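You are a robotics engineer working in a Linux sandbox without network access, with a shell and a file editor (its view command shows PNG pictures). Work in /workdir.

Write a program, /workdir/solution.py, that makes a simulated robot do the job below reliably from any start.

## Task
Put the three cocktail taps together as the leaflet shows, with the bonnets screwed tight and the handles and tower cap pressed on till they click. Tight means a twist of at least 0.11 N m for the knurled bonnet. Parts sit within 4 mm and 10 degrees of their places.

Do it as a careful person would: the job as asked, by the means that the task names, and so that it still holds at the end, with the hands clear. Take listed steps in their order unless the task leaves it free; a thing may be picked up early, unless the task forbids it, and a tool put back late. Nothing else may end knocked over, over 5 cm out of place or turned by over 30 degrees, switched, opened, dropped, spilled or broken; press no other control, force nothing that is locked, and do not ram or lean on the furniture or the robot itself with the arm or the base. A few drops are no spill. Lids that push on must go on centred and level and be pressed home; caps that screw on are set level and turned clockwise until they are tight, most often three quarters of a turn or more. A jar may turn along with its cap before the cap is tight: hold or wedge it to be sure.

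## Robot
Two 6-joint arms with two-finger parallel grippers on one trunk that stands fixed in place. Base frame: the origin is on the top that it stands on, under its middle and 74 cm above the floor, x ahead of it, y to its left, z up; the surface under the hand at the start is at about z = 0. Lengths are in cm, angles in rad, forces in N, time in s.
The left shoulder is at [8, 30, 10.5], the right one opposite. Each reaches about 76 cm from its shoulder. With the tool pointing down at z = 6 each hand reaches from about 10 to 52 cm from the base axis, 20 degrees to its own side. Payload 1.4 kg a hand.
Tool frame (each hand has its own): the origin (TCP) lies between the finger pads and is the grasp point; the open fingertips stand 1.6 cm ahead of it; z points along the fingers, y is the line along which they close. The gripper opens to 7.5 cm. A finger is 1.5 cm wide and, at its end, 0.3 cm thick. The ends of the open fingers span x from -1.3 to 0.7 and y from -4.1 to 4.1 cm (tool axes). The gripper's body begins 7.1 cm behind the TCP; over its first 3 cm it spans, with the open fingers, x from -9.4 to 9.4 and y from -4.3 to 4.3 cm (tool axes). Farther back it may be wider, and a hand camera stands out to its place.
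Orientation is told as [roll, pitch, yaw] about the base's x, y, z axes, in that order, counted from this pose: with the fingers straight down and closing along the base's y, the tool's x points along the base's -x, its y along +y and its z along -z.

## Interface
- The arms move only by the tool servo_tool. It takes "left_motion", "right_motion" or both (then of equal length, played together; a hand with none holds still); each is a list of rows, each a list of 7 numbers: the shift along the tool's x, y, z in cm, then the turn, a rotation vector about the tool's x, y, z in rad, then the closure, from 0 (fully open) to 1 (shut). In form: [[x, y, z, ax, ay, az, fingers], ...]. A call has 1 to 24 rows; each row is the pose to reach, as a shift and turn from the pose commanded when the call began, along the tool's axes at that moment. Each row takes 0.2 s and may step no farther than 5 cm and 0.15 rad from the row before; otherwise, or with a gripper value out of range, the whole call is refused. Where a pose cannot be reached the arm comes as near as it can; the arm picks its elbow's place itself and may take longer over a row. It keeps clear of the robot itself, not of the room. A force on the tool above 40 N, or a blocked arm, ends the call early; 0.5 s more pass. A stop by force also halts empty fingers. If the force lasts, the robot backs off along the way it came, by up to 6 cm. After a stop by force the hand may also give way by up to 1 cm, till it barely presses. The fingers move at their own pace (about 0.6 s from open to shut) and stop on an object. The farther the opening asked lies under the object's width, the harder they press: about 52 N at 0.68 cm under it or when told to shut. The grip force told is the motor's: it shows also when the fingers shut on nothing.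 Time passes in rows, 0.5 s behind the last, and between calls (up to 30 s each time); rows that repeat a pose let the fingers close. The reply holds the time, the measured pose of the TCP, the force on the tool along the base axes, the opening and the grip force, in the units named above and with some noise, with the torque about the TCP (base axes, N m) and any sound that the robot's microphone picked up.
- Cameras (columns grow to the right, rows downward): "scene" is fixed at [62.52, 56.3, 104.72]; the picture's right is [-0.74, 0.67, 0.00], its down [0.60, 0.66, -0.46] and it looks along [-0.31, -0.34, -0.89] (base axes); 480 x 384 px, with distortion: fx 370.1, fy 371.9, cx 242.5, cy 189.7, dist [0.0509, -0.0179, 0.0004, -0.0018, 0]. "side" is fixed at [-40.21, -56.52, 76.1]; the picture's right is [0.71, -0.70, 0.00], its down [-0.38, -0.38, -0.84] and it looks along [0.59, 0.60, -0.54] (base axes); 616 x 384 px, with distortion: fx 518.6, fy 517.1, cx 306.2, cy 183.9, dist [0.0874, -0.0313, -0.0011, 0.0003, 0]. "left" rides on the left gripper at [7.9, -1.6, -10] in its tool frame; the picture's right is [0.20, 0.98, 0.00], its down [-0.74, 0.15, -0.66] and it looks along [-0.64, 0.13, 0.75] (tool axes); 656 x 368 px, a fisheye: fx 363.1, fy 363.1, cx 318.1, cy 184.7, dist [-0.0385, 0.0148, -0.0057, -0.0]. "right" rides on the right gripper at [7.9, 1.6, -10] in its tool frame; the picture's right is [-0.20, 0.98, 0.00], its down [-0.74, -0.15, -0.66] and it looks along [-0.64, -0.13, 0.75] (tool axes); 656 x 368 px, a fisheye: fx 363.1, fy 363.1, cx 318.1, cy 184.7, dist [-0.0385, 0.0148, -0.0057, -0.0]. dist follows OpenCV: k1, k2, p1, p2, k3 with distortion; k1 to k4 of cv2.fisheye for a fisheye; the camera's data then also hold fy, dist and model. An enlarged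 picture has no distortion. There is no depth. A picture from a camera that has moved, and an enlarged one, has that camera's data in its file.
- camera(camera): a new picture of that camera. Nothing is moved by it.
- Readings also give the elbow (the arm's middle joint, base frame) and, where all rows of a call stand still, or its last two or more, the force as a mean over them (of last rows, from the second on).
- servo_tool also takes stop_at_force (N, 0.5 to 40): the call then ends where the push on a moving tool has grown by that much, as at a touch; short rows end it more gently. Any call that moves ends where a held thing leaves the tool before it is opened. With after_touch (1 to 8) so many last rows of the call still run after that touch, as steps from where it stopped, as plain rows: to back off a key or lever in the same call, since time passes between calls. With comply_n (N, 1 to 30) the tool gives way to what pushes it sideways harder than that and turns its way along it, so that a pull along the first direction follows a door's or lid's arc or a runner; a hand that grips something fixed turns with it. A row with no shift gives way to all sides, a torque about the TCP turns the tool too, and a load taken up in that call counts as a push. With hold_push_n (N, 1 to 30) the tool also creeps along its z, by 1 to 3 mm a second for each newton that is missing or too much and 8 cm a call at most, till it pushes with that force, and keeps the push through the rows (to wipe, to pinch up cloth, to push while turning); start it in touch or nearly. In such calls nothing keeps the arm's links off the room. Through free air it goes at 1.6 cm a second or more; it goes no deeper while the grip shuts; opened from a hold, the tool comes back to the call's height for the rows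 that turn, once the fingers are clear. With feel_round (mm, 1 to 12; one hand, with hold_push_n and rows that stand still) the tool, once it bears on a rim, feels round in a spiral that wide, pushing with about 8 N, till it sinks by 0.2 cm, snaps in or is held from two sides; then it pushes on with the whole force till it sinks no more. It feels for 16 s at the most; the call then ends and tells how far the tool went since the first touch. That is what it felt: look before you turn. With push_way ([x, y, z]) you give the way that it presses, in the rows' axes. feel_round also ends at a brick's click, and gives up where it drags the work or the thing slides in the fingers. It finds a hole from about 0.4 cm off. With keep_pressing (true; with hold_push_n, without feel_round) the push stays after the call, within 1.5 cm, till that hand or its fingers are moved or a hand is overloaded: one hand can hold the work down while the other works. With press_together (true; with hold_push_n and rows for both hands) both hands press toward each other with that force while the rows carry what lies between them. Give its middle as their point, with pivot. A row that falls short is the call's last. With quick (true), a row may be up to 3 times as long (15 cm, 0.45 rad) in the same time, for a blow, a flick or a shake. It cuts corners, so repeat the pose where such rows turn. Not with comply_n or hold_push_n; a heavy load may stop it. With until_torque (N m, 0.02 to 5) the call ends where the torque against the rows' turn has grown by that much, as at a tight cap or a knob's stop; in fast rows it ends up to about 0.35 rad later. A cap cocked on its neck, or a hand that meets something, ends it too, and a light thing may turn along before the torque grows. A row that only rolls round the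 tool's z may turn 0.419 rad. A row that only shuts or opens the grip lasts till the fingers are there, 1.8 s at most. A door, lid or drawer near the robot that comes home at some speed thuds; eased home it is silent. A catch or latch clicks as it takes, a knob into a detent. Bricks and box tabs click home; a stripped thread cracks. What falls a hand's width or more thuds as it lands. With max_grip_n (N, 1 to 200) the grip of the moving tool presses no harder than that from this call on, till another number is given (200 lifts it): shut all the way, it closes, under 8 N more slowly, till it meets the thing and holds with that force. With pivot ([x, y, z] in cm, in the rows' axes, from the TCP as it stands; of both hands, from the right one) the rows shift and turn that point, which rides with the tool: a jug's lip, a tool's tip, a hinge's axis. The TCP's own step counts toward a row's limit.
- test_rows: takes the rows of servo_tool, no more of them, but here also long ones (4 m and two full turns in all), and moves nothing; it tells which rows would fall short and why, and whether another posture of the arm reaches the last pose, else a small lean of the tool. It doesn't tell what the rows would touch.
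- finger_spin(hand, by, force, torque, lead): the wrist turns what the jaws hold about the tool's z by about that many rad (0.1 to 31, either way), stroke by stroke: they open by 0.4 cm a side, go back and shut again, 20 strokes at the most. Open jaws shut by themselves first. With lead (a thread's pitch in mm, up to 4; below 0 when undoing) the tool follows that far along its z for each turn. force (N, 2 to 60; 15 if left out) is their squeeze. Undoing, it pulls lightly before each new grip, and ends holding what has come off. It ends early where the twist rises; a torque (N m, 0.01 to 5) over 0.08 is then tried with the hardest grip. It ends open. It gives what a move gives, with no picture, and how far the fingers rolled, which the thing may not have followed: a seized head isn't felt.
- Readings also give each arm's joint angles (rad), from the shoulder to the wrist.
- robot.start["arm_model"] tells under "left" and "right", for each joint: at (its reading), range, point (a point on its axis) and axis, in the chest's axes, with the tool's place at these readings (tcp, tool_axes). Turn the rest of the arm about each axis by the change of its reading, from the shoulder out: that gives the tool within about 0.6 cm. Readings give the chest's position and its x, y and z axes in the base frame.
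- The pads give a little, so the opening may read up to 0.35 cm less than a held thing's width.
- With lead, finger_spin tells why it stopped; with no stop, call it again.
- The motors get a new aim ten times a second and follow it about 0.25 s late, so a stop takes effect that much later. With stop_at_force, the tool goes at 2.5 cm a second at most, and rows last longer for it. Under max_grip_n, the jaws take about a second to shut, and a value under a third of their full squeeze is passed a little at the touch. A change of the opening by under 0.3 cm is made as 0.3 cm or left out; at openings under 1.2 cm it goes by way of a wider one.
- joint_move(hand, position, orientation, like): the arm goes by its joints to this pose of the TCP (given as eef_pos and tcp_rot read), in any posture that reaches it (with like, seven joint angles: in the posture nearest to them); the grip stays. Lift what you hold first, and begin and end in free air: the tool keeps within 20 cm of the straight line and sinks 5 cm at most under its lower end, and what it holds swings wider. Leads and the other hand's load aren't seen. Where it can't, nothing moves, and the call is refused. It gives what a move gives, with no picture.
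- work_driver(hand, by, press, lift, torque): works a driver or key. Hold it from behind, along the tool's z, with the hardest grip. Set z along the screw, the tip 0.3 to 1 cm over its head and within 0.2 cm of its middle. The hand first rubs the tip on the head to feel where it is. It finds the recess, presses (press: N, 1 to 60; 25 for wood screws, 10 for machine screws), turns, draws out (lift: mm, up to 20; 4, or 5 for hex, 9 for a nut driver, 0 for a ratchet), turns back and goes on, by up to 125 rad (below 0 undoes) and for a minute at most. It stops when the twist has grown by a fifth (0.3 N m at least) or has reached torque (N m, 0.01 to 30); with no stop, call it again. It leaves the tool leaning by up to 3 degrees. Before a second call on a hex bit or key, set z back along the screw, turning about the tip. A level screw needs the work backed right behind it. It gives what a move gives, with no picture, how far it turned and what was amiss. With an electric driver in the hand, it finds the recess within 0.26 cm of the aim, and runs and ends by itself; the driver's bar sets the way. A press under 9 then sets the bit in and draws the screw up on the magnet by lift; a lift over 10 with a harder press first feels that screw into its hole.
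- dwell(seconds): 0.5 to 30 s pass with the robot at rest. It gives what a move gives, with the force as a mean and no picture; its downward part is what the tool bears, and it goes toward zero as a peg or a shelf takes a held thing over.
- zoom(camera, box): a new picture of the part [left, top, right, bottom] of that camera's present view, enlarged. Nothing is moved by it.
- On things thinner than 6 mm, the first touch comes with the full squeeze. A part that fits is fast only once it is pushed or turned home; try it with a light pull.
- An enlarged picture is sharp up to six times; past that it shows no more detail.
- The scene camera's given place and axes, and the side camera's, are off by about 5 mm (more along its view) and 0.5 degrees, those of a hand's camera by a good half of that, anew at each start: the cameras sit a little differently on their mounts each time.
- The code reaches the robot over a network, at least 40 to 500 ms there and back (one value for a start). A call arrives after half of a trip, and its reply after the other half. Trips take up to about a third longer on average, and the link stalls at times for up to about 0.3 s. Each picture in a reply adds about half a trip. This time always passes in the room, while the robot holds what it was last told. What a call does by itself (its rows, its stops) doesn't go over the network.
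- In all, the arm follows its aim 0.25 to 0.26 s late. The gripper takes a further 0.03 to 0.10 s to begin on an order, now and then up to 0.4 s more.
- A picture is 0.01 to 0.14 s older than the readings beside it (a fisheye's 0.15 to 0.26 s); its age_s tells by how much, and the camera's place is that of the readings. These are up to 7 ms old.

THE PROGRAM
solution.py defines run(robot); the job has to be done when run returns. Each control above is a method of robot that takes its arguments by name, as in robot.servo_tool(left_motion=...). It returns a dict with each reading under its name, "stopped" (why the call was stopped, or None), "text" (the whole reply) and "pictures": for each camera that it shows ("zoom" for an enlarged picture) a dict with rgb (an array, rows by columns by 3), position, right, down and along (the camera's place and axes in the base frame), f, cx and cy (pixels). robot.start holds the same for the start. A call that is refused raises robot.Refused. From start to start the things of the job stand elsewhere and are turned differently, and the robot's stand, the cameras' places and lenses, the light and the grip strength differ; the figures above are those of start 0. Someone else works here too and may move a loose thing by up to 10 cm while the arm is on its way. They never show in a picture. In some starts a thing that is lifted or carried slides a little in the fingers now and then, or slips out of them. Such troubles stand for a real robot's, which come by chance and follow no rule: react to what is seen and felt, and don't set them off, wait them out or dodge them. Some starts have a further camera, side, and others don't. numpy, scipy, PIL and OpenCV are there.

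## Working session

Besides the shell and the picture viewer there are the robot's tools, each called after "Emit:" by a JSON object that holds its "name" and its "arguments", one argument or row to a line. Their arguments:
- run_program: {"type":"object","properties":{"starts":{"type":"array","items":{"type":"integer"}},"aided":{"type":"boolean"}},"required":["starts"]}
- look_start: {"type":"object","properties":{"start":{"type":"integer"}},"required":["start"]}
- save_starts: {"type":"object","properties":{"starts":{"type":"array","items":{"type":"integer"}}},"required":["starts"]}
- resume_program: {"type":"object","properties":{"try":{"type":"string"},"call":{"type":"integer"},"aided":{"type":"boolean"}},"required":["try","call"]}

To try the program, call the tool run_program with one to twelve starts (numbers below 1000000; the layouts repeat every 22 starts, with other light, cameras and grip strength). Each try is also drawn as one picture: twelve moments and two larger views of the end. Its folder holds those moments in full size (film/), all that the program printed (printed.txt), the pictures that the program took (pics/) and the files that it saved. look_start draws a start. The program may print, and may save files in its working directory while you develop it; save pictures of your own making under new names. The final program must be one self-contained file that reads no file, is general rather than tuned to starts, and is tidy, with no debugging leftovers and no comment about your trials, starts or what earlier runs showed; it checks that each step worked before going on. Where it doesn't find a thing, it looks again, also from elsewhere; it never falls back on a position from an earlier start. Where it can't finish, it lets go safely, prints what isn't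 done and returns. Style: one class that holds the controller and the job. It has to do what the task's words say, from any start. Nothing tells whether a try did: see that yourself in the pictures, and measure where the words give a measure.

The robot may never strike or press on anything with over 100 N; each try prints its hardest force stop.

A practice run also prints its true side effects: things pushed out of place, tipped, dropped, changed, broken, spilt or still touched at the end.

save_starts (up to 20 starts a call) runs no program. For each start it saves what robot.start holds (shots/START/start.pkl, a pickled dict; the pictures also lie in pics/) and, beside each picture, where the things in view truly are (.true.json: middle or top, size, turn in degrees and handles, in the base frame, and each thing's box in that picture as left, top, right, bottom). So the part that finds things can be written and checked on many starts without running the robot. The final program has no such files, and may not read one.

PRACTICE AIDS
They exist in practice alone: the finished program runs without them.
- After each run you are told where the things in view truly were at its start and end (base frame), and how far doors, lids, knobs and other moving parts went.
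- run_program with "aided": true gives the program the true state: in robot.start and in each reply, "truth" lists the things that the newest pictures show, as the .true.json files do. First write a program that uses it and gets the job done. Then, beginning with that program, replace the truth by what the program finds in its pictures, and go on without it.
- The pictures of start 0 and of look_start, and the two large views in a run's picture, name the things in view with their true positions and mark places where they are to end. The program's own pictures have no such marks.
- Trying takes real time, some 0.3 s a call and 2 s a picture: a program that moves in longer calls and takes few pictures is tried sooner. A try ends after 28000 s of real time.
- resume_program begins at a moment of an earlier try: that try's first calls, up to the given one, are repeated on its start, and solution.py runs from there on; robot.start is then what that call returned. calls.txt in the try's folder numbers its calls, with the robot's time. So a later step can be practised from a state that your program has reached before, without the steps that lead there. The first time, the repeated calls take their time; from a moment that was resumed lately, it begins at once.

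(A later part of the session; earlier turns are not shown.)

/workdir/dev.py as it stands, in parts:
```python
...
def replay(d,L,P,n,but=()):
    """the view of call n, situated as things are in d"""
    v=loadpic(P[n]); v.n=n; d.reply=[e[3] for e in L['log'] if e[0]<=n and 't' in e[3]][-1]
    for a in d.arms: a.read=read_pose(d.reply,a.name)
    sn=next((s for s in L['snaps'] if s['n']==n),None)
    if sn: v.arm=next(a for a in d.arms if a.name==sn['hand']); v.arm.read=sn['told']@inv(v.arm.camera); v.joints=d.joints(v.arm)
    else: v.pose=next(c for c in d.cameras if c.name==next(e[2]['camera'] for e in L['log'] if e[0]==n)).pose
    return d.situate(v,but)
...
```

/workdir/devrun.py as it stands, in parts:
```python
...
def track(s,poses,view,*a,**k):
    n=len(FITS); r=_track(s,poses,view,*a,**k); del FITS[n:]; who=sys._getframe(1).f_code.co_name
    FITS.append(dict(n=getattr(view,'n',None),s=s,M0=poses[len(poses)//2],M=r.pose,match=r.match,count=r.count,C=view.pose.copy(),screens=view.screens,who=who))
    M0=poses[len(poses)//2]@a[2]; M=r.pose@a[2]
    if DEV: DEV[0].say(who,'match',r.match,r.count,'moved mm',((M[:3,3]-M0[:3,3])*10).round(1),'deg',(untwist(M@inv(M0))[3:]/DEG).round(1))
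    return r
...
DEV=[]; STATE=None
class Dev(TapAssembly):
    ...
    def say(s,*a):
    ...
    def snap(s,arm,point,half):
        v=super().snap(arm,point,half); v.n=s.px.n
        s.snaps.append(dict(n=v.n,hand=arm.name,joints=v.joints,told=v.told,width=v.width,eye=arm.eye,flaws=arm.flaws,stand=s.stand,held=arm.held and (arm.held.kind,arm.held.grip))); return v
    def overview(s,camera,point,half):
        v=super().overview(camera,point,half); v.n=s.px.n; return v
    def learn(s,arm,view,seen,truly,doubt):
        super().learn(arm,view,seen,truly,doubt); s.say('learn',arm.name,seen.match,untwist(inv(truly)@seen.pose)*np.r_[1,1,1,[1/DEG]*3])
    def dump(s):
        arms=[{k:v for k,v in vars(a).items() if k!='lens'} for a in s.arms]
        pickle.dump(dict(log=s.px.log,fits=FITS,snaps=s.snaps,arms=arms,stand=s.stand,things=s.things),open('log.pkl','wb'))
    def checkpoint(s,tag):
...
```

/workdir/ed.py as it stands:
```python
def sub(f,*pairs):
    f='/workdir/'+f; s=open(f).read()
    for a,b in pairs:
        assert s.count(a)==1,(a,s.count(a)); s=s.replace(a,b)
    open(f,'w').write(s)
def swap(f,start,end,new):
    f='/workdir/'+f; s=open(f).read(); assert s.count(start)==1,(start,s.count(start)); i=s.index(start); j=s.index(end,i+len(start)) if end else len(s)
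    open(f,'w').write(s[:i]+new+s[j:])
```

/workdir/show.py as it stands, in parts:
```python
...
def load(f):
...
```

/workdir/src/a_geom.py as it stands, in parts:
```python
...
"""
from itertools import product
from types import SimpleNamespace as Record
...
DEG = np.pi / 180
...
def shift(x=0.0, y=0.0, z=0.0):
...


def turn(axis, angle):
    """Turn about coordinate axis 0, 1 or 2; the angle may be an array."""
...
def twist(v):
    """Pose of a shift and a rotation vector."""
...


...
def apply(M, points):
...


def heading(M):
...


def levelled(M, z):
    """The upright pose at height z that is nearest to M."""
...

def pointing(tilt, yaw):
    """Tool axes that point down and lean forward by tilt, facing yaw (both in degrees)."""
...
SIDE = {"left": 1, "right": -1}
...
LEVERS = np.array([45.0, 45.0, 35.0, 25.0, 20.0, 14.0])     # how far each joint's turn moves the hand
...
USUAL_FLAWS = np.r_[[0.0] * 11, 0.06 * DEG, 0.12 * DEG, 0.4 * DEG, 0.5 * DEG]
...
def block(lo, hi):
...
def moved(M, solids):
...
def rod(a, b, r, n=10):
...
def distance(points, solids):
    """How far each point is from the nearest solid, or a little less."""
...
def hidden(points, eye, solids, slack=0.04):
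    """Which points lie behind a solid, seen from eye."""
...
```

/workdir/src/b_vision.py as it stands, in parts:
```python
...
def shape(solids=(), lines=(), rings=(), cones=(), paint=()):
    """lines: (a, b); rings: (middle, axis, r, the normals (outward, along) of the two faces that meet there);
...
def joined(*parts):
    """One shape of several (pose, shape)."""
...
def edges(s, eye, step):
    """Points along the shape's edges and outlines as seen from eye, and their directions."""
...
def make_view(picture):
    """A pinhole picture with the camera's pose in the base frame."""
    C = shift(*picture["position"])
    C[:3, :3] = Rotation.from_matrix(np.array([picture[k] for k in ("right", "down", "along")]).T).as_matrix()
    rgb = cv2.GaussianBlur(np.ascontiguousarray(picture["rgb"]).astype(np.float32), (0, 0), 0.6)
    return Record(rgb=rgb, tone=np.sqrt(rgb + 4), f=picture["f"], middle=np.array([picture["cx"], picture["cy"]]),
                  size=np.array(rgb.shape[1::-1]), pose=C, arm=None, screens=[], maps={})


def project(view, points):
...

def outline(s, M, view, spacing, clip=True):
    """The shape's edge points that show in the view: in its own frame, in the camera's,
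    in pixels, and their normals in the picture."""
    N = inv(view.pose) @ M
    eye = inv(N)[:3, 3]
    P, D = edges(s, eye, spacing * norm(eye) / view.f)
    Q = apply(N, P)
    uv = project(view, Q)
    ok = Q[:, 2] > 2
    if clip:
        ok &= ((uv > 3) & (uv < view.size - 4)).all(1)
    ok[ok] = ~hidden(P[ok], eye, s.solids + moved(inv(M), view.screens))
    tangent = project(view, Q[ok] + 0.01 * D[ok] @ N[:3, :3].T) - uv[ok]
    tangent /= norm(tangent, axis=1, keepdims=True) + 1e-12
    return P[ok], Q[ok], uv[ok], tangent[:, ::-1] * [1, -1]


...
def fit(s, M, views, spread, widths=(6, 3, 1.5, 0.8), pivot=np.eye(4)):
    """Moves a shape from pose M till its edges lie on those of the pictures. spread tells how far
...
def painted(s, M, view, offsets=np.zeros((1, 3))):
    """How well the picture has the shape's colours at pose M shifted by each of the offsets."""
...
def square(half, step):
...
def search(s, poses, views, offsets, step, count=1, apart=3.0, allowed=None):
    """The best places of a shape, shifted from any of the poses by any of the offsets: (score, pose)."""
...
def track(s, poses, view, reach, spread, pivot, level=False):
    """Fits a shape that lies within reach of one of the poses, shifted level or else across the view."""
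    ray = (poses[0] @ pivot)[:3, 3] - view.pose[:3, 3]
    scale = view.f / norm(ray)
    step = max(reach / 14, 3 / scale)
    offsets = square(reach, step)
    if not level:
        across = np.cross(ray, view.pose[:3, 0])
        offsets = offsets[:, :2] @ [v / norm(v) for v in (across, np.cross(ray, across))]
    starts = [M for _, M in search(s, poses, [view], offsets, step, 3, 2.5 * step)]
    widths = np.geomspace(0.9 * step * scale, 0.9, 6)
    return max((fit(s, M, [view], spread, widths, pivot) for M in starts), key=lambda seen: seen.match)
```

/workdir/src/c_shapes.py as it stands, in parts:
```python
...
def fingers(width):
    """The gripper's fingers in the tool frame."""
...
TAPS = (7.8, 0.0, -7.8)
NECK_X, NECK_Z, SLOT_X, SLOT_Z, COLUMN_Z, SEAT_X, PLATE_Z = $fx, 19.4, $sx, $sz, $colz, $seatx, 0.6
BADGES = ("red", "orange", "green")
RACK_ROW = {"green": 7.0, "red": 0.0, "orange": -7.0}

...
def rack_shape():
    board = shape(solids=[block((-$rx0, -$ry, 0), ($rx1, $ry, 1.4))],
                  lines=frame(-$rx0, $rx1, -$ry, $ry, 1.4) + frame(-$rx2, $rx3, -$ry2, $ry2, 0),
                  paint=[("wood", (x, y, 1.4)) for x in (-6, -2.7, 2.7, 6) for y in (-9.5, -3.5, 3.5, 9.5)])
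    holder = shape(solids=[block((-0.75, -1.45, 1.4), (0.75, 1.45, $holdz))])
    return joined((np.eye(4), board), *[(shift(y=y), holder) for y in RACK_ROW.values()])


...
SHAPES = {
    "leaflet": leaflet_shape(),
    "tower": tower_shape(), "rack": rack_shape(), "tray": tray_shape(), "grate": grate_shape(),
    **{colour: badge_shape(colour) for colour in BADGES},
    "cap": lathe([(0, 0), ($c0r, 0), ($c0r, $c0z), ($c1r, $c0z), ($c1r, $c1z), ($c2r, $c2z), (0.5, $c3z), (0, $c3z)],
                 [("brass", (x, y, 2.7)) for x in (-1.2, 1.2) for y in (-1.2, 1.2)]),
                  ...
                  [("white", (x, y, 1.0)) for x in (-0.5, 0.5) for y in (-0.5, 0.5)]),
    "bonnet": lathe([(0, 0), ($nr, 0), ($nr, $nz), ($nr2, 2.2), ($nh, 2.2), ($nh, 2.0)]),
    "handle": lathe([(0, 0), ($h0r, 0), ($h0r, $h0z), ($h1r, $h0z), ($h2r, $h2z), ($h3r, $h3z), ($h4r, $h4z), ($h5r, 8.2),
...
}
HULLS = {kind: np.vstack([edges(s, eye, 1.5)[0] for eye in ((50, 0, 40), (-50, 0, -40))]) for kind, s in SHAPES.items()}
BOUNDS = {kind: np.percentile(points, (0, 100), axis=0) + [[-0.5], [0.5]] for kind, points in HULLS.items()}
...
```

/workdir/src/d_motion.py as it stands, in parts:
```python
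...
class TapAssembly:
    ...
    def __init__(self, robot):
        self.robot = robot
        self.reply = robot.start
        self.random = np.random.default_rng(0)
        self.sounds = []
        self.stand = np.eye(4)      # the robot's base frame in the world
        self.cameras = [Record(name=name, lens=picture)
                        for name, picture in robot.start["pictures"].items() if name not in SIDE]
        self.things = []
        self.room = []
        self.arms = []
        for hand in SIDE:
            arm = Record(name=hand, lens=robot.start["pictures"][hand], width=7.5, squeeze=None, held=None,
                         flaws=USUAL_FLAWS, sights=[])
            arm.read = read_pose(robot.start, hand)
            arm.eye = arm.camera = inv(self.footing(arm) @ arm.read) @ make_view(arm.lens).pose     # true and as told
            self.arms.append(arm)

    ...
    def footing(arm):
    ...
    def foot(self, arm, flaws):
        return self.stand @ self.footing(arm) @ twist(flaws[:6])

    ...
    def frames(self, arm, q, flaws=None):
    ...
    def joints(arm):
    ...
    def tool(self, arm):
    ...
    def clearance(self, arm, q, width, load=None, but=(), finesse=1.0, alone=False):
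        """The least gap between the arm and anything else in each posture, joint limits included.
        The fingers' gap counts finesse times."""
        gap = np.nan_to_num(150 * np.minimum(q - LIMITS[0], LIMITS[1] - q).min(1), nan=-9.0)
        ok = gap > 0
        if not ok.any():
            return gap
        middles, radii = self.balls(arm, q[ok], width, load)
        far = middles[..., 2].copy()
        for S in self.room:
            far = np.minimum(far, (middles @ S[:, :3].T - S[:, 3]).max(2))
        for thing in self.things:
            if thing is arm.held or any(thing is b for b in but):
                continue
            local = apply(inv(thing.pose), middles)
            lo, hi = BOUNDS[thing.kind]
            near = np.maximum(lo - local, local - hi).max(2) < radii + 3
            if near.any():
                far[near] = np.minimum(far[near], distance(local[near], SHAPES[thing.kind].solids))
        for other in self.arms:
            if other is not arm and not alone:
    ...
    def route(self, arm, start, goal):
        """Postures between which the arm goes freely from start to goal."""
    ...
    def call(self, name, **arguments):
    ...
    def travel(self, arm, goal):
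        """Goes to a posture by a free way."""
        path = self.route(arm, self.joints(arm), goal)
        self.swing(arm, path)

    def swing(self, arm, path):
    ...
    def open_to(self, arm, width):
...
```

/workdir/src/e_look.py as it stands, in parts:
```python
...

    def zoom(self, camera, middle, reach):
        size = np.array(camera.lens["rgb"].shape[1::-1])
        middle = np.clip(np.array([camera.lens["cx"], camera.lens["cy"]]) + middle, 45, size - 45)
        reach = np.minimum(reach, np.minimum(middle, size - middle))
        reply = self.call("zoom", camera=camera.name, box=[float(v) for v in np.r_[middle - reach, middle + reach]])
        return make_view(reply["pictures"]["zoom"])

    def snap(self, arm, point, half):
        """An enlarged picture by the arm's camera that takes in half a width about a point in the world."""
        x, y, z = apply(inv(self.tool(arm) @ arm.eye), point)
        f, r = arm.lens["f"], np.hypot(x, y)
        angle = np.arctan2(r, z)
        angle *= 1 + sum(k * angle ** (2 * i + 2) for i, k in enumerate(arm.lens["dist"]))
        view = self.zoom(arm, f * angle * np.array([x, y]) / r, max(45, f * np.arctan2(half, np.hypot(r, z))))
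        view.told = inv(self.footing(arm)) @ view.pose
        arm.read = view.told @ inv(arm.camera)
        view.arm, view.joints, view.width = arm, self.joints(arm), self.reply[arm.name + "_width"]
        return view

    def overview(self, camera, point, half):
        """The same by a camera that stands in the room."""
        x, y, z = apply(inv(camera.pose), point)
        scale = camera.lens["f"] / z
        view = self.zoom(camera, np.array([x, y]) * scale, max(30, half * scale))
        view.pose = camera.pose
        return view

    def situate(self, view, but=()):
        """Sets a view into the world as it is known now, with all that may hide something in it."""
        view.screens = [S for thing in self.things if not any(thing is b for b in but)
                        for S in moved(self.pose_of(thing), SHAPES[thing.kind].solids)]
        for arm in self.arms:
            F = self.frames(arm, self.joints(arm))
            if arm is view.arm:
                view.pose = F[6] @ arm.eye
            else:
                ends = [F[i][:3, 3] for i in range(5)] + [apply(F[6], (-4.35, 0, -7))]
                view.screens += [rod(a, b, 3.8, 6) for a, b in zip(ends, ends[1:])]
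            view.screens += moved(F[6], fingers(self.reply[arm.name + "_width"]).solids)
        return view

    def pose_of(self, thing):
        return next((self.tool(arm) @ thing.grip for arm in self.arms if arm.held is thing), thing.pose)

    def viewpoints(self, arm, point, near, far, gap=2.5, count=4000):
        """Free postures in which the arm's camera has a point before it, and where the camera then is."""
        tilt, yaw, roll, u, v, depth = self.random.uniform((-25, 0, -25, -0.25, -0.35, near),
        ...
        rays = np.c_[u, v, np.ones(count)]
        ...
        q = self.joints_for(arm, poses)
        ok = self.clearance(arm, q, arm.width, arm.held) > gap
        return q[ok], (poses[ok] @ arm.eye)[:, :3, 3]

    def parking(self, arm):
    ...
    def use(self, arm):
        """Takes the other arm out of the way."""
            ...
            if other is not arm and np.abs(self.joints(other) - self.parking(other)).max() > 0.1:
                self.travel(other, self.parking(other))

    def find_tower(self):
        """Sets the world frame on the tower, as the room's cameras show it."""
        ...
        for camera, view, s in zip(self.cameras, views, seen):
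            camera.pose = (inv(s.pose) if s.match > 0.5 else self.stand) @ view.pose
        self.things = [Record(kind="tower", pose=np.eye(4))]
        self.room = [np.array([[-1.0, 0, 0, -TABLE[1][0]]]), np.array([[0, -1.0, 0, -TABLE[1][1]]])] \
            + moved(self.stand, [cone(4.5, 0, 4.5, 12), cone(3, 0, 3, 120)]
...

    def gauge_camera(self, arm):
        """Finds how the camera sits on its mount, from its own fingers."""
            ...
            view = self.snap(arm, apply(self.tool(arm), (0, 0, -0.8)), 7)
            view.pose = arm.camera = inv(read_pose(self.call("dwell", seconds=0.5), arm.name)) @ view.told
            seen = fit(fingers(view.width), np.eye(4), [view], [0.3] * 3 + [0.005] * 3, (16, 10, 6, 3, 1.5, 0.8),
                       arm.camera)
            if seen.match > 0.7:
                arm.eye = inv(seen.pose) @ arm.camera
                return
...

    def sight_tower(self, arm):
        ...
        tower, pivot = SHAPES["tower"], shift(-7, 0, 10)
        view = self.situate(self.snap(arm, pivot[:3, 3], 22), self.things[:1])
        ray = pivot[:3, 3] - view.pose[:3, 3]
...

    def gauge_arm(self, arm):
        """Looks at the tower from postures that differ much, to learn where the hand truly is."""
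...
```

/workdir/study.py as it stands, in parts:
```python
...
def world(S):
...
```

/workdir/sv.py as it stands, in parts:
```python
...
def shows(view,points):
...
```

```bash
cd /workdir && cp -r src old/src_0 && python3 - <<'E'
from ed import *
sub('src/a_geom.py',("from itertools import product","from itertools import permutations, product"))
sub('src/b_vision.py',
("""def outline(s, M""",'''def shows(view, points):
    """Which points of the world show in a view."""
    Q = apply(inv(view.pose), points)
    uv = project(view, Q)
    ok = (Q[:, 2] > 5) & ((uv > 0) & (uv < view.size)).all(1)
    ok[ok] = ~hidden(points[ok], view.pose[:3, 3], view.screens)
    return ok


def unscreened(view):
    return Record(**{**vars(view), "screens": []})


def outline(s, M'''),
("pose=C, arm=None, screens","pose=C, screens"),
("""    return max((fit(s, M, [view], spread, widths, pivot) for M in starts), key=lambda seen: seen.match)""",
"""    seen = max((fit(s, M, [view], spread, widths, pivot) for M in starts), key=lambda seen: seen.match)
    seen.paint = painted(s, seen.pose, view)[0]
    seen.share = seen.count / max(len(outline(s, seen.pose, unscreened(view), 5, clip=False)[0]), 1)
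    return seen"""))
sub('src/c_shapes.py',('RACK_ROW = {"green": 7.0, "red": 0.0, "orange": -7.0}','RACK_ROW = (7.0, 0.0, -7.0)'),("RACK_ROW.values()","RACK_ROW"),
("($nh, 2.2), ($nh, 2.0)]),","($nh, 2.2), ($nh, 2.0)], [(\"dark\", Z * 2.2)]),"))
swap('src/c_shapes.py',"HULLS = {",None,'''SHAPES["stocked rack"] = joined((np.eye(4), SHAPES["rack"]), *[
    (shift(x, y, 1.4), Record(**{**vars(SHAPES[kind]), "paint": []})) for y in RACK_ROW
    for x, kind in ((0, "red"), (5.2, "handle"))])
HULLS = {kind: np.vstack([edges(s, eye, 1.5)[0] for eye in ((50, 0, 40), (-50, 0, -40))]) for kind, s in SHAPES.items()}
BOUNDS = {kind: np.percentile(points, (0, 100), axis=0) + [[-0.5], [0.5]] for kind, points in HULLS.items()}
TURNS = {"tray": 2, "grate": 2, **dict.fromkeys(("cap", "lever", "bush", "bonnet", "handle"), 36)}    # symmetry
# What a fit has to reach to count: the share of its edges found, and its colours.
PROOF = {"leaflet": (0.72, 0.4), "stocked rack": (0.68, 0.35), "grate": (0.7, 0), "tray": (0.66, 0), "cap": (0.62, 0.5),
         "bush": (0.58, 0.5), "bonnet": (0.5, 0), "lever": (0.5, 0), "handle": (0.55, 0),
         **dict.fromkeys(BADGES, (0.55, 0.3))}
TABLE = np.array([[-38.0, -52.0], [32.0, 58.0]])       # the top about the tower; walls stand behind and to the left
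SPOTS = np.mgrid[TABLE[0, 0]:TABLE[1, 0] + 1:2, TABLE[0, 1]:TABLE[1, 1] + 1:2, 0:1][..., 0].transpose(1, 2, 0)


def holds(spot, width, tilts, best, yaws=(0,), bite=0.1, margin=2.2, cost=0.0, out=0 * X):
    """Ways to hold a thing, with the fingers reaching past a spot on it by bite.
    out leads away from the thing where it is held by a wall."""
    return [Record(pose=shift(*spot) @ pointing(tilt, yaw) @ shift(-np.clip(tilt / 100, -0.3, 0.15), 0, bite - 1.6),
                   width=width, opening=min(width + margin, 7.5), cost=cost + 0.03 * abs(tilt - best), out=out)
            for tilt in tilts for yaw in yaws]


def part(holds, squeeze, depth, aside=0.0, click=False):
    """depth: how far it goes in. aside: how far beside its place it is set down, to be pushed there."""
    return Record(holds=holds, squeeze=squeeze, depth=depth, aside=aside, click=click,
                  lifts=[(0, 0), (max(3, depth + 1.2), 0), (2, 3)])


STEEP = (-20, -10, 0, 10, *range(20, 55, 5))
PARTS = {
    "tray": part(holds((0, 11.95, 0.55), 0.15, range(-30, 50, 10), 10, (0, 180), cost=0.7, out=Y)
                 + [hold for y in (0, -8, 8) for hold in holds((4.45, y, 0.55), 0.15, range(-30, 50, 10), 10, (90, -90),
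                                                               cost=abs(y) / 5, out=X)], 200, 0.65, 3.7),
    "grate": part(holds((0, 11, 1.85), 1.0, range(-30, 50, 10), 15, (0, 180), out=Y), 200, 2.1, 4.0),
    "cap": part(holds(0.9 * Z, 5.4, STEEP, 20), 60, 0.95, click=True),
    "lever": part(holds(2.5 * Z, 0.8, range(15, 65, 5), 25), 40, 1.6),
    "bush": part(holds(0.38 * Z, 1.9, STEEP, 25), 25, 3.0),
    "bonnet": part(holds(0.5 * Z, 2.9, STEEP, 25), 40, 3.3),
    "handle": part(holds(5.4 * Z, 2.36, range(25, 75, 5), 35, bite=0.5), 60, 1.5, click=True),
    **dict.fromkeys(BADGES, part(holds(3.8 * Z, 0.62, range(25, 75, 5), 35, (90, -90))
                                 + holds(4.0 * Z, 5.0, range(25, 95, 5), 35, (0, 180), 0.7, 1.3), 40, 1.3))}

# The leaflet's steps, each a list of parts with their places.
TAP_PARTS = {"lever": 17.8, "bush": 19.4, "bonnet": 19.1, "handle": 20.9}
STEPS = [[("tray", shift(SEAT_X, 0, PLATE_Z))], [("grate", shift(SEAT_X, 0, PLATE_Z + 0.15))], [("cap", shift(z=19.0))],
         [(colour, shift(SLOT_X, y, SLOT_Z - 1.3)) for colour, y in zip(BADGES, TAPS)]] \\
    + [[(kind, shift(NECK_X, y, z)) for y in taps] for taps in (TAPS[:1], TAPS[1:]) for kind, z in TAP_PARTS.items()]
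''')
sub('src/d_motion.py',
("        self.room = []\n","        self.room = []\n        self.unseen = []            # where things may stand that are not found yet\n"),
("flaws=USUAL_FLAWS, sights=[])","flaws=USUAL_FLAWS, sights=[], drift=np.eye(4))"),
("return self.stand @ self.footing(arm) @ twist(flaws[:6])","return arm.drift @ self.stand @ self.footing(arm) @ twist(flaws[:6])"),
("        for S in self.room:","        for S in self.room + self.unseen:"),
("            if thing is arm.held or any(thing is b for b in but):","            if thing.lost or thing is arm.held or any(thing is b for b in but):"),
("""        path = self.route(arm, self.joints(arm), goal)
        self.swing(arm, path)
""","""        self.swing(arm, self.route(arm, self.joints(arm), goal))
"""))
swap('src/e_look.py',"    def zoom(","    def pose_of(",'''    def zoom(self, camera, middle, reach):
        size = np.array(camera.lens["rgb"].shape[1::-1])
        middle = np.clip(np.array([camera.lens["cx"], camera.lens["cy"]]) + middle, 30, size - 30)
        box = np.r_[np.maximum(middle - reach, 0), np.minimum(middle + reach, size)]
        view = make_view(self.call("zoom", camera=camera.name, box=[float(v) for v in box])["pictures"]["zoom"])
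        view.camera = camera
        return view

    def snap(self, arm, point, half):
        """An enlarged picture by the arm's camera that takes in half a width about a point in the world."""
        x, y, z = apply(inv(self.tool(arm) @ arm.eye), point)
        f, r = arm.lens["f"], np.hypot(x, y)
        angle = np.arctan2(r, z)
        angle *= 1 + sum(k * angle ** (2 * i + 2) for i, k in enumerate(arm.lens["dist"]))
        view = self.zoom(arm, f * angle * np.array([x, y]) / r, max(45, f * np.arctan2(half, np.hypot(r, z))))
        view.told = inv(self.footing(arm)) @ view.pose
        arm.read = view.told @ inv(arm.mount)
        view.pose, view.joints = self.tool(arm) @ arm.eye, self.joints(arm)
        return view

    def look(self, camera, point, half, but=()):
        """The same by any camera, with all that may hide something in the picture."""
        if camera.name in SIDE:
            view = self.snap(camera, point, half)
        else:
            x, y, z = apply(inv(camera.pose), point)
            scale = camera.lens["f"] / z
            view = self.zoom(camera, np.array([x, y]) * scale, max(35, half * scale))
            view.pose = self.stand @ camera.correction @ view.pose
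        view.screens = [S for thing in self.things if not thing.lost and not any(thing is b for b in but)
                        for S in moved(self.pose_of(thing), SHAPES[thing.kind].solids)]
        for arm in self.arms:
            F = self.frames(arm, self.joints(arm))
            ends = [F[i][:3, 3] for i in range(5)] + [apply(F[6], (-4.35, 0, -7))]
            view.screens += [rod(a, b, 3.8, 6) for a, b in zip(ends, ends[1:3 if arm is camera else None])]
            view.screens += moved(F[6], fingers(self.reply[arm.name + "_width"]).solids)
        return view

''')
sub('src/e_look.py',
("""            camera.pose = (inv(s.pose) if s.match > 0.5 else self.stand) @ view.pose
        self.things = [Record(kind="tower", pose=np.eye(4))]
""","""            camera.correction = inv(s.pose @ self.stand) if s.match > 0.5 else np.eye(4)
            camera.pose = self.stand @ camera.correction @ view.pose
        self.things = [Record(kind="tower", pose=np.eye(4), lost=False)]
"""),
("""            view.pose = arm.camera = inv(""","""            view.pose = arm.mount = inv("""),
("""            seen = fit(fingers(view.width), np.eye(4), [view], [0.3] * 3 + [0.005] * 3, (16, 10, 6, 3, 1.5, 0.8),
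                       arm.camera)""","""            seen = fit(fingers(self.reply[arm.name + "_width"]), np.eye(4), [view], [0.3] * 3 + [0.005] * 3,
                       (16, 10, 6, 3, 1.5, 0.8), arm.mount)"""),
("arm.eye = inv(seen.pose) @ arm.camera","arm.eye = inv(seen.pose) @ arm.mount"),
("self.situate(self.snap(arm, pivot[:3, 3], 22), self.things[:1])","self.look(arm, pivot[:3, 3], 22, self.things[:1])"))
sub('src/d_motion.py',("arm.eye = arm.camera = ","arm.eye = arm.mount = "))
E
grep -n "correction" src/*.py | head; python3 - <<'E'
import json,glob
for n in ('004','006','007'):
    j=json.load(open(f'/workdir/runs/019_start0/pics/{n}_zoom.json')); print({k:v for k,v in j.items()})
E
```

```text
src/e_look.py:32:            view.pose = self.stand @ camera.correction @ view.pose
src/e_look.py:78:            camera.correction = inv(s.pose @ self.stand) if s.match > 0.5 else np.eye(4)
src/e_look.py:79:            camera.pose = self.stand @ camera.correction @ view.pose
{'position': [62.52, 56.3, 104.72], 'right': [-0.7385, 0.6743, 0.0], 'down': [0.5997, 0.6568, -0.4572], 'along': [-0.3082, -0.3376, -0.8894], 'f': 380.5, 'cx': 239.1, 'cy': 192.1, 'age_s': 0.113}
{'position': [62.52, 56.3, 104.72], 'right': [-0.7385, 0.6743, 0.0], 'down': [0.5997, 0.6568, -0.4572], 'along': [-0.3082, -0.3376, -0.8894], 'f': 1040.2, 'cx': 397.9, 'cy': 358.2, 'age_s': 0.059}
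{'position': [62.52, 56.3, 104.72], 'right': [-0.7385, 0.6743, 0.0], 'down': [0.5997, 0.6568, -0.4572], 'along': [-0.3082, -0.3376, -0.8894], 'f': 901.3, 'cx': 128.8, 'cy': 95.5, 'age_s': 0.112}
```

```bash
cd /workdir && python3 - <<'E'
from ed import *
sub('src/e_look.py',
("view.pose = self.stand @ camera.correction @ view.pose","view.pose = camera.pose"),
("""            camera.correction = inv(s.pose @ self.stand) if s.match > 0.5 else np.eye(4)
            camera.pose = self.stand @ camera.correction @ view.pose
        self.things = [Record(kind="tower", pose=np.eye(4), lost=False)]
""","""            camera.pose = (inv(s.pose) if s.match > 0.5 else self.stand) @ view.pose
        self.things = [thing_at("tower", np.eye(4))]
"""),
("""                self.travel(other, self.parking(other))
""","""                self.travel(other, self.parking(other))
                other.drift = np.eye(4)
"""))
sub('src/c_shapes.py',("def holds(",'''def thing_at(kind, pose):
    return Record(kind=kind, pose=pose, lost=False, done=False)


def holds('''))
E
cat > src/e_more.py <<'E'

    # ------------------------------------------------------------ finding the loose things

    def solids(self, but=()):
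        return [S for thing in self.things if not thing.lost and not any(thing is b for b in but)
                for S in moved(self.pose_of(thing), SHAPES[thing.kind].solids)]

    def inspect(self, camera, thing, reach, aim=None):
        """Looks closely at a standing thing. Gives its pose, if it shows within reach of where it should be."""
        lo, hi = BOUNDS[thing.kind]
        middle = shift(*(lo + hi) / 2)
        view = self.look(camera, (thing.pose @ middle)[:3, 3] if aim is None else aim,
                         norm(hi - lo) / 2 + reach, [thing])
        yaws = (0,) if TURNS.get(thing.kind, 1) > 2 else (-4, 0, 4)
        seen = track(SHAPES[thing.kind], [thing.pose @ turn(2, a * DEG) for a in yaws], view, reach,
                     [1, 1, 0.3, 0.01, 0.01, 0.1 if len(yaws) > 1 else 1e-4], middle, level=True)
        match, paint = PROOF[thing.kind]
        seen.sure = seen.match > match and seen.paint >= paint and seen.share > (0.55 if aim is None else 0.2)
        seen.view = view
        return seen

    def scan(self, view, kind, count):
        """The likeliest poses in a view of things of a kind that stand on the table."""
        size = np.ptp(BOUNDS[kind], axis=0)[:2].max()
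        step = np.clip(size / 16, 0.3, 1.5)
        half = step * round(min(20, 0.2 * view.pose[2, 3] / step))
        spots = SPOTS.reshape(-1, 3)
        free = shows(view, spots + Z) & (distance(spots + 0.3 * Z, self.solids() + self.room) > 0)
        if not free.any():
            return []
        mask = np.pad(free.reshape(SPOTS.shape[:2]), 1)
        yaws = range(-32, 33, 8) if kind == "leaflet" else range(0, 360 // TURNS.get(kind, 1) - 9, 8)
        poses = [shift(*tile) @ turn(2, a * DEG) for a in yaws
                 for tile in np.unique(np.round(spots[free] / (2 * half)), axis=0) * 2 * half]

        def allowed(places):
            return mask[tuple(np.clip((places[:, :2] - TABLE[0]) / 2 + 1.5, 0, SPOTS.shape[:2] + np.ones(2)).astype(int).T)]

        found = search(SHAPES[kind], poses, [unscreened(view)], square(half, step), step, count, max(2, size / 4), allowed)
        return [M for score, M in found if score > LIKELY[kind]]

    def outlooks(self, cameras, near, radius, count):
        """Views of the table about a point, each of where earlier ones showed least."""
        spots = SPOTS[::2, ::2].reshape(-1, 3) + Z
        spots = spots[distance(spots - 0.7 * Z, self.solids() + self.room) > 0]
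        need = np.exp(-np.square(norm(spots[:, :2] - near[:2], axis=1) / radius))
        around = np.exp(-np.square(cdist(spots, spots) / 12))
        for n in range(count):
            middle = spots[(around @ need).argmax()]
            for camera in cameras(middle):
                view = self.look(camera, middle, min(radius, 22))
                need[shows(view, spots)] *= 0.3
                yield view
            need[norm(spots - middle, axis=1) < 9] *= 0.5

    def overhead(self, point):
        """Brings the camera of a free hand high over a point. Gives its arm, if one gets there."""
        options = []
        for arm in self.arms:
            if arm.held is None:
                q, eyes = self.viewpoints(arm, point, 26, 45, alone=True)
                options += [(eye[2] / norm(eye - point) - norm((p - self.joints(arm)) * LEVERS) / 400, arm, p)
                            for p, eye in zip(q, eyes) if not hidden(point[None], eye, self.solids())[0]]
        if not options:
            return []
        _, arm, q = max(options, key=lambda option: option[0])
        self.use(arm)
        self.open_to(arm, 7.5)
        arm.drift = np.eye(4)
        self.travel(arm, q)
        return [arm]

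    def search_views(self, views, missing):
        """Goes through views till the missing things have been found. Gives those that were not."""
        while missing:
            view = next(views, None)
            if view is None:
                break
            for kind in dict.fromkeys(thing.kind for thing in missing):
                wanted = [thing for thing in missing if thing.kind == kind]
                for M in self.scan(view, kind, len(wanted) + 2):
                    if not wanted or distance(M[None, :3, 3] + 0.3 * Z, self.solids())[0] < 0:
                        continue
                    seen = self.inspect(view.camera, thing_at(kind, M), 3 if TURNS.get(kind, 1) < 3 else 1)
                    if seen.sure:
                        self.note(wanted.pop(), seen)
            missing = [thing for thing in missing if thing.lost]
        return missing

    def note(self, thing, seen):
        thing.pose, thing.lost = levelled(seen.pose, 0), False
        if thing.kind == "stocked rack":
            thing.kind = "rack"
            holders = [shift(0, y, 1.4) for y in RACK_ROW]
            colours = max(permutations(BADGES), key=lambda order: sum(
                painted(SHAPES[colour], seen.pose @ at, seen.view)[0] for colour, at in zip(order, holders)))
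            for colour, at in zip(colours, holders):
                self.things += [thing_at(kind, thing.pose @ at @ shift(x, 0, z))
                                for kind, x, z in ((colour, 0, 0), ("handle", 5.2, 0), ("lever", -5.2, -0.9))]

    def survey(self):
        """Finds all things, and meanwhile learns where the hands truly are."""
        missing = [thing_at(kind, None) for kind in ("leaflet", "stocked rack", "grate", "tray", "cap")
                   + ("bush",) * 3 + ("bonnet",) * 3]
        for thing in missing:
            thing.lost = True
        self.things += missing
        middle = np.array([-10.0, 0, 0])
        missing = self.search_views((self.look(camera, middle, 99) for camera in self.cameras), missing[:4]) + missing[4:]
        missing = self.search_views(self.outlooks(lambda point: self.cameras, middle, 40, 6), missing)
        self.unseen = [block((-99, -99, 0), (99, 99, 10))]
        if missing and missing[0].kind == "leaflet":
            self.unseen.append(block((9, -99, 0), (99, 99, 28)))
        for arm in self.arms:
            self.gauge_camera(arm)
            self.gauge_arm(arm)
        missing = self.search_views(self.outlooks(self.overhead, middle, 40, 24), missing)
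        self.unseen = self.unseen[1:] if missing and missing[0].kind == "leaflet" else []
E
python3 - <<'E'
from ed import *
sub('src/e_look.py',
("""        view.screens = [S for thing in self.things if not thing.lost and not any(thing is b for b in but)
                        for S in moved(self.pose_of(thing), SHAPES[thing.kind].solids)]
""","        view.screens = self.solids(but)\n"),
("near, far, gap=2.5, count=4000):","near, far, gap=2.5, count=4000, alone=False):"),
("ok = self.clearance(arm, q, arm.width, arm.held) > gap","ok = self.clearance(arm, q, 7.5, arm.held, alone=alone) > gap"))
sub('src/c_shapes.py',("TABLE = np.array(","""LIKELY = {"leaflet": 0.5, "stocked rack": 0.38, "grate": 0.42, "tray": 0.42, "cap": 0.2, "bush": 0.55, "bonnet": 0.25}
TABLE = np.array("""))
sub('devrun.py',("""    def overview(s,camera,point,half):
        v=super().overview(camera,point,half); v.n=s.px.n; return v
""","""    def zoom(s,*a):
        v=super().zoom(*a); v.n=s.px.n; return v
    def inspect(s,camera,thing,reach,aim=None):
        r=super().inspect(camera,thing,reach,aim); s.say('INSPECT',thing.kind,camera.name,'sure' if r.sure else 'no','match',r.match,'paint',r.paint,'share',r.share,'n',r.count,'at',r.pose[:3,3],heading(r.pose)/DEG); return r
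    def scan(s,view,kind,count):
        r=super().scan(view,kind,count); s.say('scan',view.n,view.camera.name,kind,len(r)); return r
"""),
("told=v.told,width=v.width,","told=v.told,"),
("""    if DEV: DEV[0].say(who""","""    if DEV and who!='inspect': DEV[0].say(who"""),
("if k!='lens'} for a in s.arms]","if k!='lens'} for a in s.arms]"))
sub('dev.py',("v.arm.read=sn['told']@inv(v.arm.camera)","v.arm.read=sn['told']@inv(v.arm.mount)"))
E
cat > x5.py <<'E'
def experiment(d):
    for arm in d.arms:
        q=d.joints(arm); g=d.parking(arm); d.swing(arm,[q,np.r_[q[0],g[1:]],g])
    d.find_tower(); d.survey(); d.say('THINGS',[(t.kind,None if t.lost else t.pose[:2,3].round(1).tolist()) for t in d.things if t.kind in LIKELY or t.kind=='rack'])
    d.checkpoint('surveyed')
E
sed -i '/    def inspect(self, arm, thing, reach):/,/middle, level=True)/d' src/f_work.py; python3 build.py devrun.py x5.py
```

```text
1314 lines
```

Emit:
{"name": "run_program", "arguments": {
  "starts": [0,4,7,9,13],
  "aided": true
}}

```text
start 0: the program ran to its end; ended at 82 s after 58 calls; force stops 0; side effects: none; picture: runs/021_start0/film.png
truly, at the start (base frame, cm): drip tray middle [20.8, 38.8, 1.1], turned -96.0 degrees; drip grate middle [36.8, 38.4, 1.6], turned -93.0 degrees; negroni badge middle [45.1, -16.4, 4.7], turned -86.0 degrees; valve lever middle [39.4, -9.7, 2.8], turned -86.0 degrees; nylon bush middle [10.6, 6.1, 0.5], turned -78.0 degrees; spritz badge middle [45.5, -23.3, 4.7], turned -86.0 degrees; valve lever middle [39.9, -16.7, 2.8], turned -86.0 degrees; nylon bush middle [11.7, -4.3, 0.5], turned -94.0 degrees; mojito badge middle [44.6, -9.4, 4.7], turned -86.0 degrees; valve lever middle [40.4, -23.7, 2.8], turned -86.0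 degrees; nylon bush middle [13.5, -18.1, 0.5], turned -116.0 degrees; tower cap middle [47.0, 30.5, 1.5], turned -90.0 degrees; knurled bonnet middle [30.3, -15.0, 1.1], turned -70.0 degrees; tap handle middle [49.8, -9.0, 5.5], turned -86.0 degrees; knurled bonnet middle [15.4, -22.5, 1.1], turned -93.0 degrees; tap handle middle [50.3, -16.0, 5.5], turned -86.0 degrees
truly, at the end (base frame, cm): drip tray middle [20.8, 38.8, 1.1], turned -96.0 degrees; drip grate middle [36.8, 38.4, 1.6], turned -93.0 degrees; negroni badge middle [45.1, -16.4, 4.7], turned -86.0 degrees; valve lever middle [39.4, -9.7, 2.8], turned -86.0 degrees; nylon bush middle [10.6, 6.1, 0.5], turned -78.0 degrees; spritz badge middle [45.5, -23.3, 4.7], turned -86.0 degrees; valve lever middle [39.9, -16.7, 2.8], turned -86.0 degrees; nylon bush middle [11.7, -4.3, 0.5], turned -94.0 degrees; mojito badge middle [44.6, -9.4, 4.7], turned -86.0 degrees; valve lever middle [40.4, -23.7, 2.8], turned -86.0 degrees; nylon bush middle [13.5, -18.1, 0.5], turned -116.0 degrees; tower cap middle [47.0, 30.5, 1.5], turned -90.0 degrees; knurled bonnet middle [30.3, -15.0, 1.1], turned -70.0 degrees; tap handle middle [49.8, -9.0, 5.5], turned -86.0 degrees; knurled bonnet middle [15.4, -22.5, 1.1], turned -93.0 degrees; tap handle middle [50.3, -16.0, 5.5], turned -86.0 degrees
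calls 58 real 96

start 4: the program ran to its end; ended at 128 s after 97 calls; force stops 0; side effects: none; picture: runs/021_start4/film.png
truly, at the start (base frame, cm): drip tray middle [23.4, 39.0, 1.1], turned -94.0 degrees; drip grate middle [38.4, 44.4, 1.6], turned -82.0 degrees; negroni badge middle [39.2, -20.4, 4.7], turned -93.0 degrees; valve lever middle [34.4, -13.1, 2.8], turned -93.0 degrees; nylon bush middle [25.0, -6.1, 0.5], turned -103.0 degrees; spritz badge middle [38.8, -27.4, 4.7], turned -93.0 degrees; valve lever middle [34.0, -20.1, 2.8], turned -93.0 degrees; nylon bush middle [26.0, -19.4, 0.5], turned -118.0 degrees; mojito badge middle [39.6, -13.4, 4.7], turned -93.0 degrees; valve lever middle [33.6, -27.1, 2.8], turned -93.0 degrees; nylon bush middle [25.6, -29.6, 0.5], turned -116.0 degrees; tower cap middle [48.9, 32.9, 1.5], turned -88.0 degrees; knurled bonnet middle [10.8, -2.1, 1.1], turned -101.0 degrees; tap handle middle [44.8, -13.7, 5.5], turned -93.0 degrees; knurled bonnet middle [20.5, -12.1, 1.1], turned -110.0 degrees; tap handle middle [44.4, -20.7, 5.5], turned -93.0 degrees
truly, at the end (base frame, cm): drip tray middle [23.4, 39.0, 1.1], turned -94.0 degrees; drip grate middle [38.4, 44.4, 1.6], turned -82.0 degrees; negroni badge middle [39.2, -20.4, 4.7], turned -93.0 degrees; valve lever middle [34.4, -13.1, 2.8], turned -93.0 degrees; nylon bush middle [25.0, -6.1, 0.5], turned -103.0 degrees; spritz badge middle [38.8, -27.4, 4.7], turned -93.0 degrees; valve lever middle [34.0, -20.1, 2.8], turned -93.0 degrees; nylon bush middle [26.0, -19.4, 0.5], turned -118.0 degrees; mojito badge middle [39.6, -13.4, 4.7], turned -93.0 degrees; valve lever middle [33.6, -27.1, 2.8], turned -93.0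 degrees; nylon bush middle [25.6, -29.6, 0.5], turned -116.0 degrees; tower cap middle [48.9, 32.9, 1.5], turned -88.0 degrees; knurled bonnet middle [10.8, -2.1, 1.1], turned -101.0 degrees; tap handle middle [44.8, -13.7, 5.5], turned -93.0 degrees; knurled bonnet middle [20.5, -12.1, 1.1], turned -110.0 degrees; tap handle middle [44.4, -20.7, 5.5], turned -93.0 degrees
calls 97 real 149

start 7: the program ran to its end; ended at 123 s after 79 calls; force stops 0; side effects: none; picture: runs/021_start7/film.png
truly, at the start (base frame, cm): drip tray middle [26.6, 44.8, 1.1], turned -91.0 degrees; drip grate middle [37.6, 39.5, 1.6], turned -92.0 degrees; negroni badge middle [39.0, -18.0, 4.7], turned -69.0 degrees; valve lever middle [31.6, -13.3, 2.8], turned -69.0 degrees; nylon bush middle [14.9, 3.8, 0.5], turned -65.0 degrees; spritz badge middle [41.5, -24.5, 4.7], turned -69.0 degrees; valve lever middle [34.1, -19.8, 2.8], turned -69.0 degrees; nylon bush middle [14.1, -4.9, 0.5], turned -67.0 degrees; mojito badge middle [36.5, -11.5, 4.7], turned -69.0 degrees; valve lever middle [36.6, -26.4, 2.8], turned -69.0 degrees; nylon bush middle [18.6, -30.1, 0.5], turned -94.0 degrees; tower cap middle [47.0, 30.5, 1.5], turned -90.0 degrees; knurled bonnet middle [16.8, -13.5, 1.1], turned -125.0 degrees; tap handle middle [41.3, -9.6, 5.5], turned -69.0 degrees; knurled bonnet middle [24.1, -21.7, 1.1], turned -87.0 degrees; tap handle middle [43.8, -16.1, 5.5], turned -69.0 degrees
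truly, at the end (base frame, cm): drip tray middle [26.6, 44.8, 1.1], turned -91.0 degrees; drip grate middle [37.6, 39.5, 1.6], turned -92.0 degrees; negroni badge middle [39.0, -18.0, 4.7], turned -69.0 degrees; valve lever middle [31.6, -13.3, 2.8], turned -69.0 degrees; nylon bush middle [14.9, 3.8, 0.5], turned -65.0 degrees; spritz badge middle [41.5, -24.5, 4.7], turned -69.0 degrees; valve lever middle [34.1, -19.8, 2.8], turned -69.0 degrees; nylon bush middle [14.1, -4.9, 0.5], turned -67.0 degrees; mojito badge middle [36.5, -11.5, 4.7], turned -69.0 degrees; valve lever middle [36.6, -26.4, 2.8], turned -69.0 degrees; nylon bush middle [18.6, -30.1, 0.5], turned -94.0 degrees; tower cap middle [47.0, 30.5, 1.5], turned -90.0 degrees; knurled bonnet middle [16.8, -13.5, 1.1], turned -125.0 degrees; tap handle middle [41.3, -9.6, 5.5], turned -69.0 degrees; knurled bonnet middle [24.1, -21.7, 1.1], turned -87.0 degrees; tap handle middle [43.8, -16.1, 5.5], turned -69.0 degrees
calls 79 real 157

start 9: the program ran to its end; ended at 88 s after 54 calls; force stops 0; side effects: none; picture: runs/021_start9/film.png
truly, at the start (base frame, cm): drip tray middle [79.0, 12.0, 1.1], turned -178.0 degrees; drip grate middle [78.4, -2.8, 1.6], turned -163.0 degrees; negroni badge middle [24.2, -18.6, 4.7], turned 164.0 degrees; valve lever middle [32.3, -15.6, 2.8], turned 164.0 degrees; nylon bush middle [45.8, 19.6, 0.5], turned 176.0 degrees; spritz badge middle [17.4, -16.7, 4.7], turned 164.0 degrees; valve lever middle [25.6, -13.6, 2.8], turned 164.0 degrees; nylon bush middle [19.5, 6.8, 0.5], turned -147.0 degrees; mojito badge middle [30.9, -20.6, 4.7], turned 164.0 degrees; valve lever middle [18.9, -11.7, 2.8], turned 164.0 degrees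; nylon bush middle [26.5, -1.7, 0.5], turned -144.0 degrees; tower cap middle [70.6, -17.1, 1.5], turned 176.0 degrees; knurled bonnet middle [21.7, -1.9, 1.1], turned -154.0 degrees; tap handle middle [29.4, -25.6, 5.5], turned 164.0 degrees; knurled bonnet middle [23.0, 15.6, 1.1], turned -168.0 degrees; tap handle middle [22.7, -23.6, 5.5], turned 164.0 degrees
truly, at the end (base frame, cm): drip tray middle [79.0, 12.0, 1.1], turned -178.0 degrees; drip grate middle [78.4, -2.8, 1.6], turned -163.0 degrees; negroni badge middle [24.2, -18.6, 4.7], turned 164.0 degrees; valve lever middle [32.3, -15.6, 2.8], turned 164.0 degrees; nylon bush middle [45.8, 19.6, 0.5], turned 176.0 degrees; spritz badge middle [17.4, -16.7, 4.7], turned 164.0 degrees; valve lever middle [25.6, -13.6, 2.8], turned 164.0 degrees; nylon bush middle [19.5, 6.8, 0.5], turned -147.0 degrees; mojito badge middle [30.9, -20.6, 4.7], turned 164.0 degrees; valve lever middle [18.9, -11.7, 2.8], turned 164.0 degrees; nylon bush middle [26.5, -1.7, 0.5], turned -144.0 degrees; tower cap middle [70.6, -17.1, 1.5], turned 176.0 degrees; knurled bonnet middle [21.7, -1.9, 1.1], turned -154.0 degrees; tap handle middle [29.4, -25.6, 5.5], turned 164.0 degrees; knurled bonnet middle [23.0, 15.6, 1.1], turned -168.0 degrees; tap handle middle [22.7, -23.6, 5.5], turned 164.0 degrees
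calls 54 real 98

start 13: the program ran to its end; ended at 92 s after 57 calls; force stops 0; side effects: none; picture: runs/021_start13/film.png
truly, at the start (base frame, cm): drip tray middle [23.0, 32.5, 1.1], turned -103.0 degrees; drip grate middle [36.9, 29.2, 1.6], turned -93.0 degrees; negroni badge middle [45.3, -27.9, 4.7], turned -67.0 degrees; valve lever middle [37.7, -23.6, 2.8], turned -67.0 degrees; nylon bush middle [15.2, -13.1, 0.5], turned -80.0 degrees; spritz badge middle [48.0, -34.4, 4.7], turned -67.0 degrees; valve lever middle [40.5, -30.0, 2.8], turned -67.0 degrees; nylon bush middle [22.8, -31.3, 0.5], turned -107.0 degrees; mojito badge middle [42.5, -21.5, 4.7], turned -67.0 degrees; valve lever middle [43.3, -36.4, 2.8], turned -67.0 degrees; nylon bush middle [26.5, -37.2, 0.5], turned -66.0 degrees; tower cap middle [47.0, 20.5, 1.5], turned -90.0 degrees; knurled bonnet middle [10.5, -14.5, 1.1], turned -123.0 degrees; tap handle middle [47.3, -19.5, 5.5], turned -67.0 degrees; knurled bonnet middle [16.4, -30.7, 1.1], turned -56.0 degrees; tap handle middle [50.0, -25.9, 5.5], turned -67.0 degrees
truly, at the end (base frame, cm): drip tray middle [23.0, 32.5, 1.1], turned -103.0 degrees; drip grate middle [36.9, 29.2, 1.6], turned -93.0 degrees; negroni badge middle [45.3, -27.9, 4.7], turned -67.0 degrees; valve lever middle [37.7, -23.6, 2.8], turned -67.0 degrees; nylon bush middle [15.2, -13.1, 0.5], turned -80.0 degrees; spritz badge middle [48.0, -34.4, 4.7], turned -67.0 degrees; valve lever middle [40.5, -30.0, 2.8], turned -67.0 degrees; nylon bush middle [22.8, -31.3, 0.5], turned -107.0 degrees; mojito badge middle [42.5, -21.5, 4.7], turned -67.0 degrees; valve lever middle [43.3, -36.4, 2.8], turned -67.0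 degrees; nylon bush middle [26.5, -37.2, 0.5], turned -66.0 degrees; tower cap middle [47.0, 20.5, 1.5], turned -90.0 degrees; knurled bonnet middle [10.5, -14.5, 1.1], turned -123.0 degrees; tap handle middle [47.3, -19.5, 5.5], turned -67.0 degrees; knurled bonnet middle [16.4, -30.7, 1.1], turned -56.0 degrees; tap handle middle [50.0, -25.9, 5.5], turned -67.0 degrees
calls 57 real 102
```

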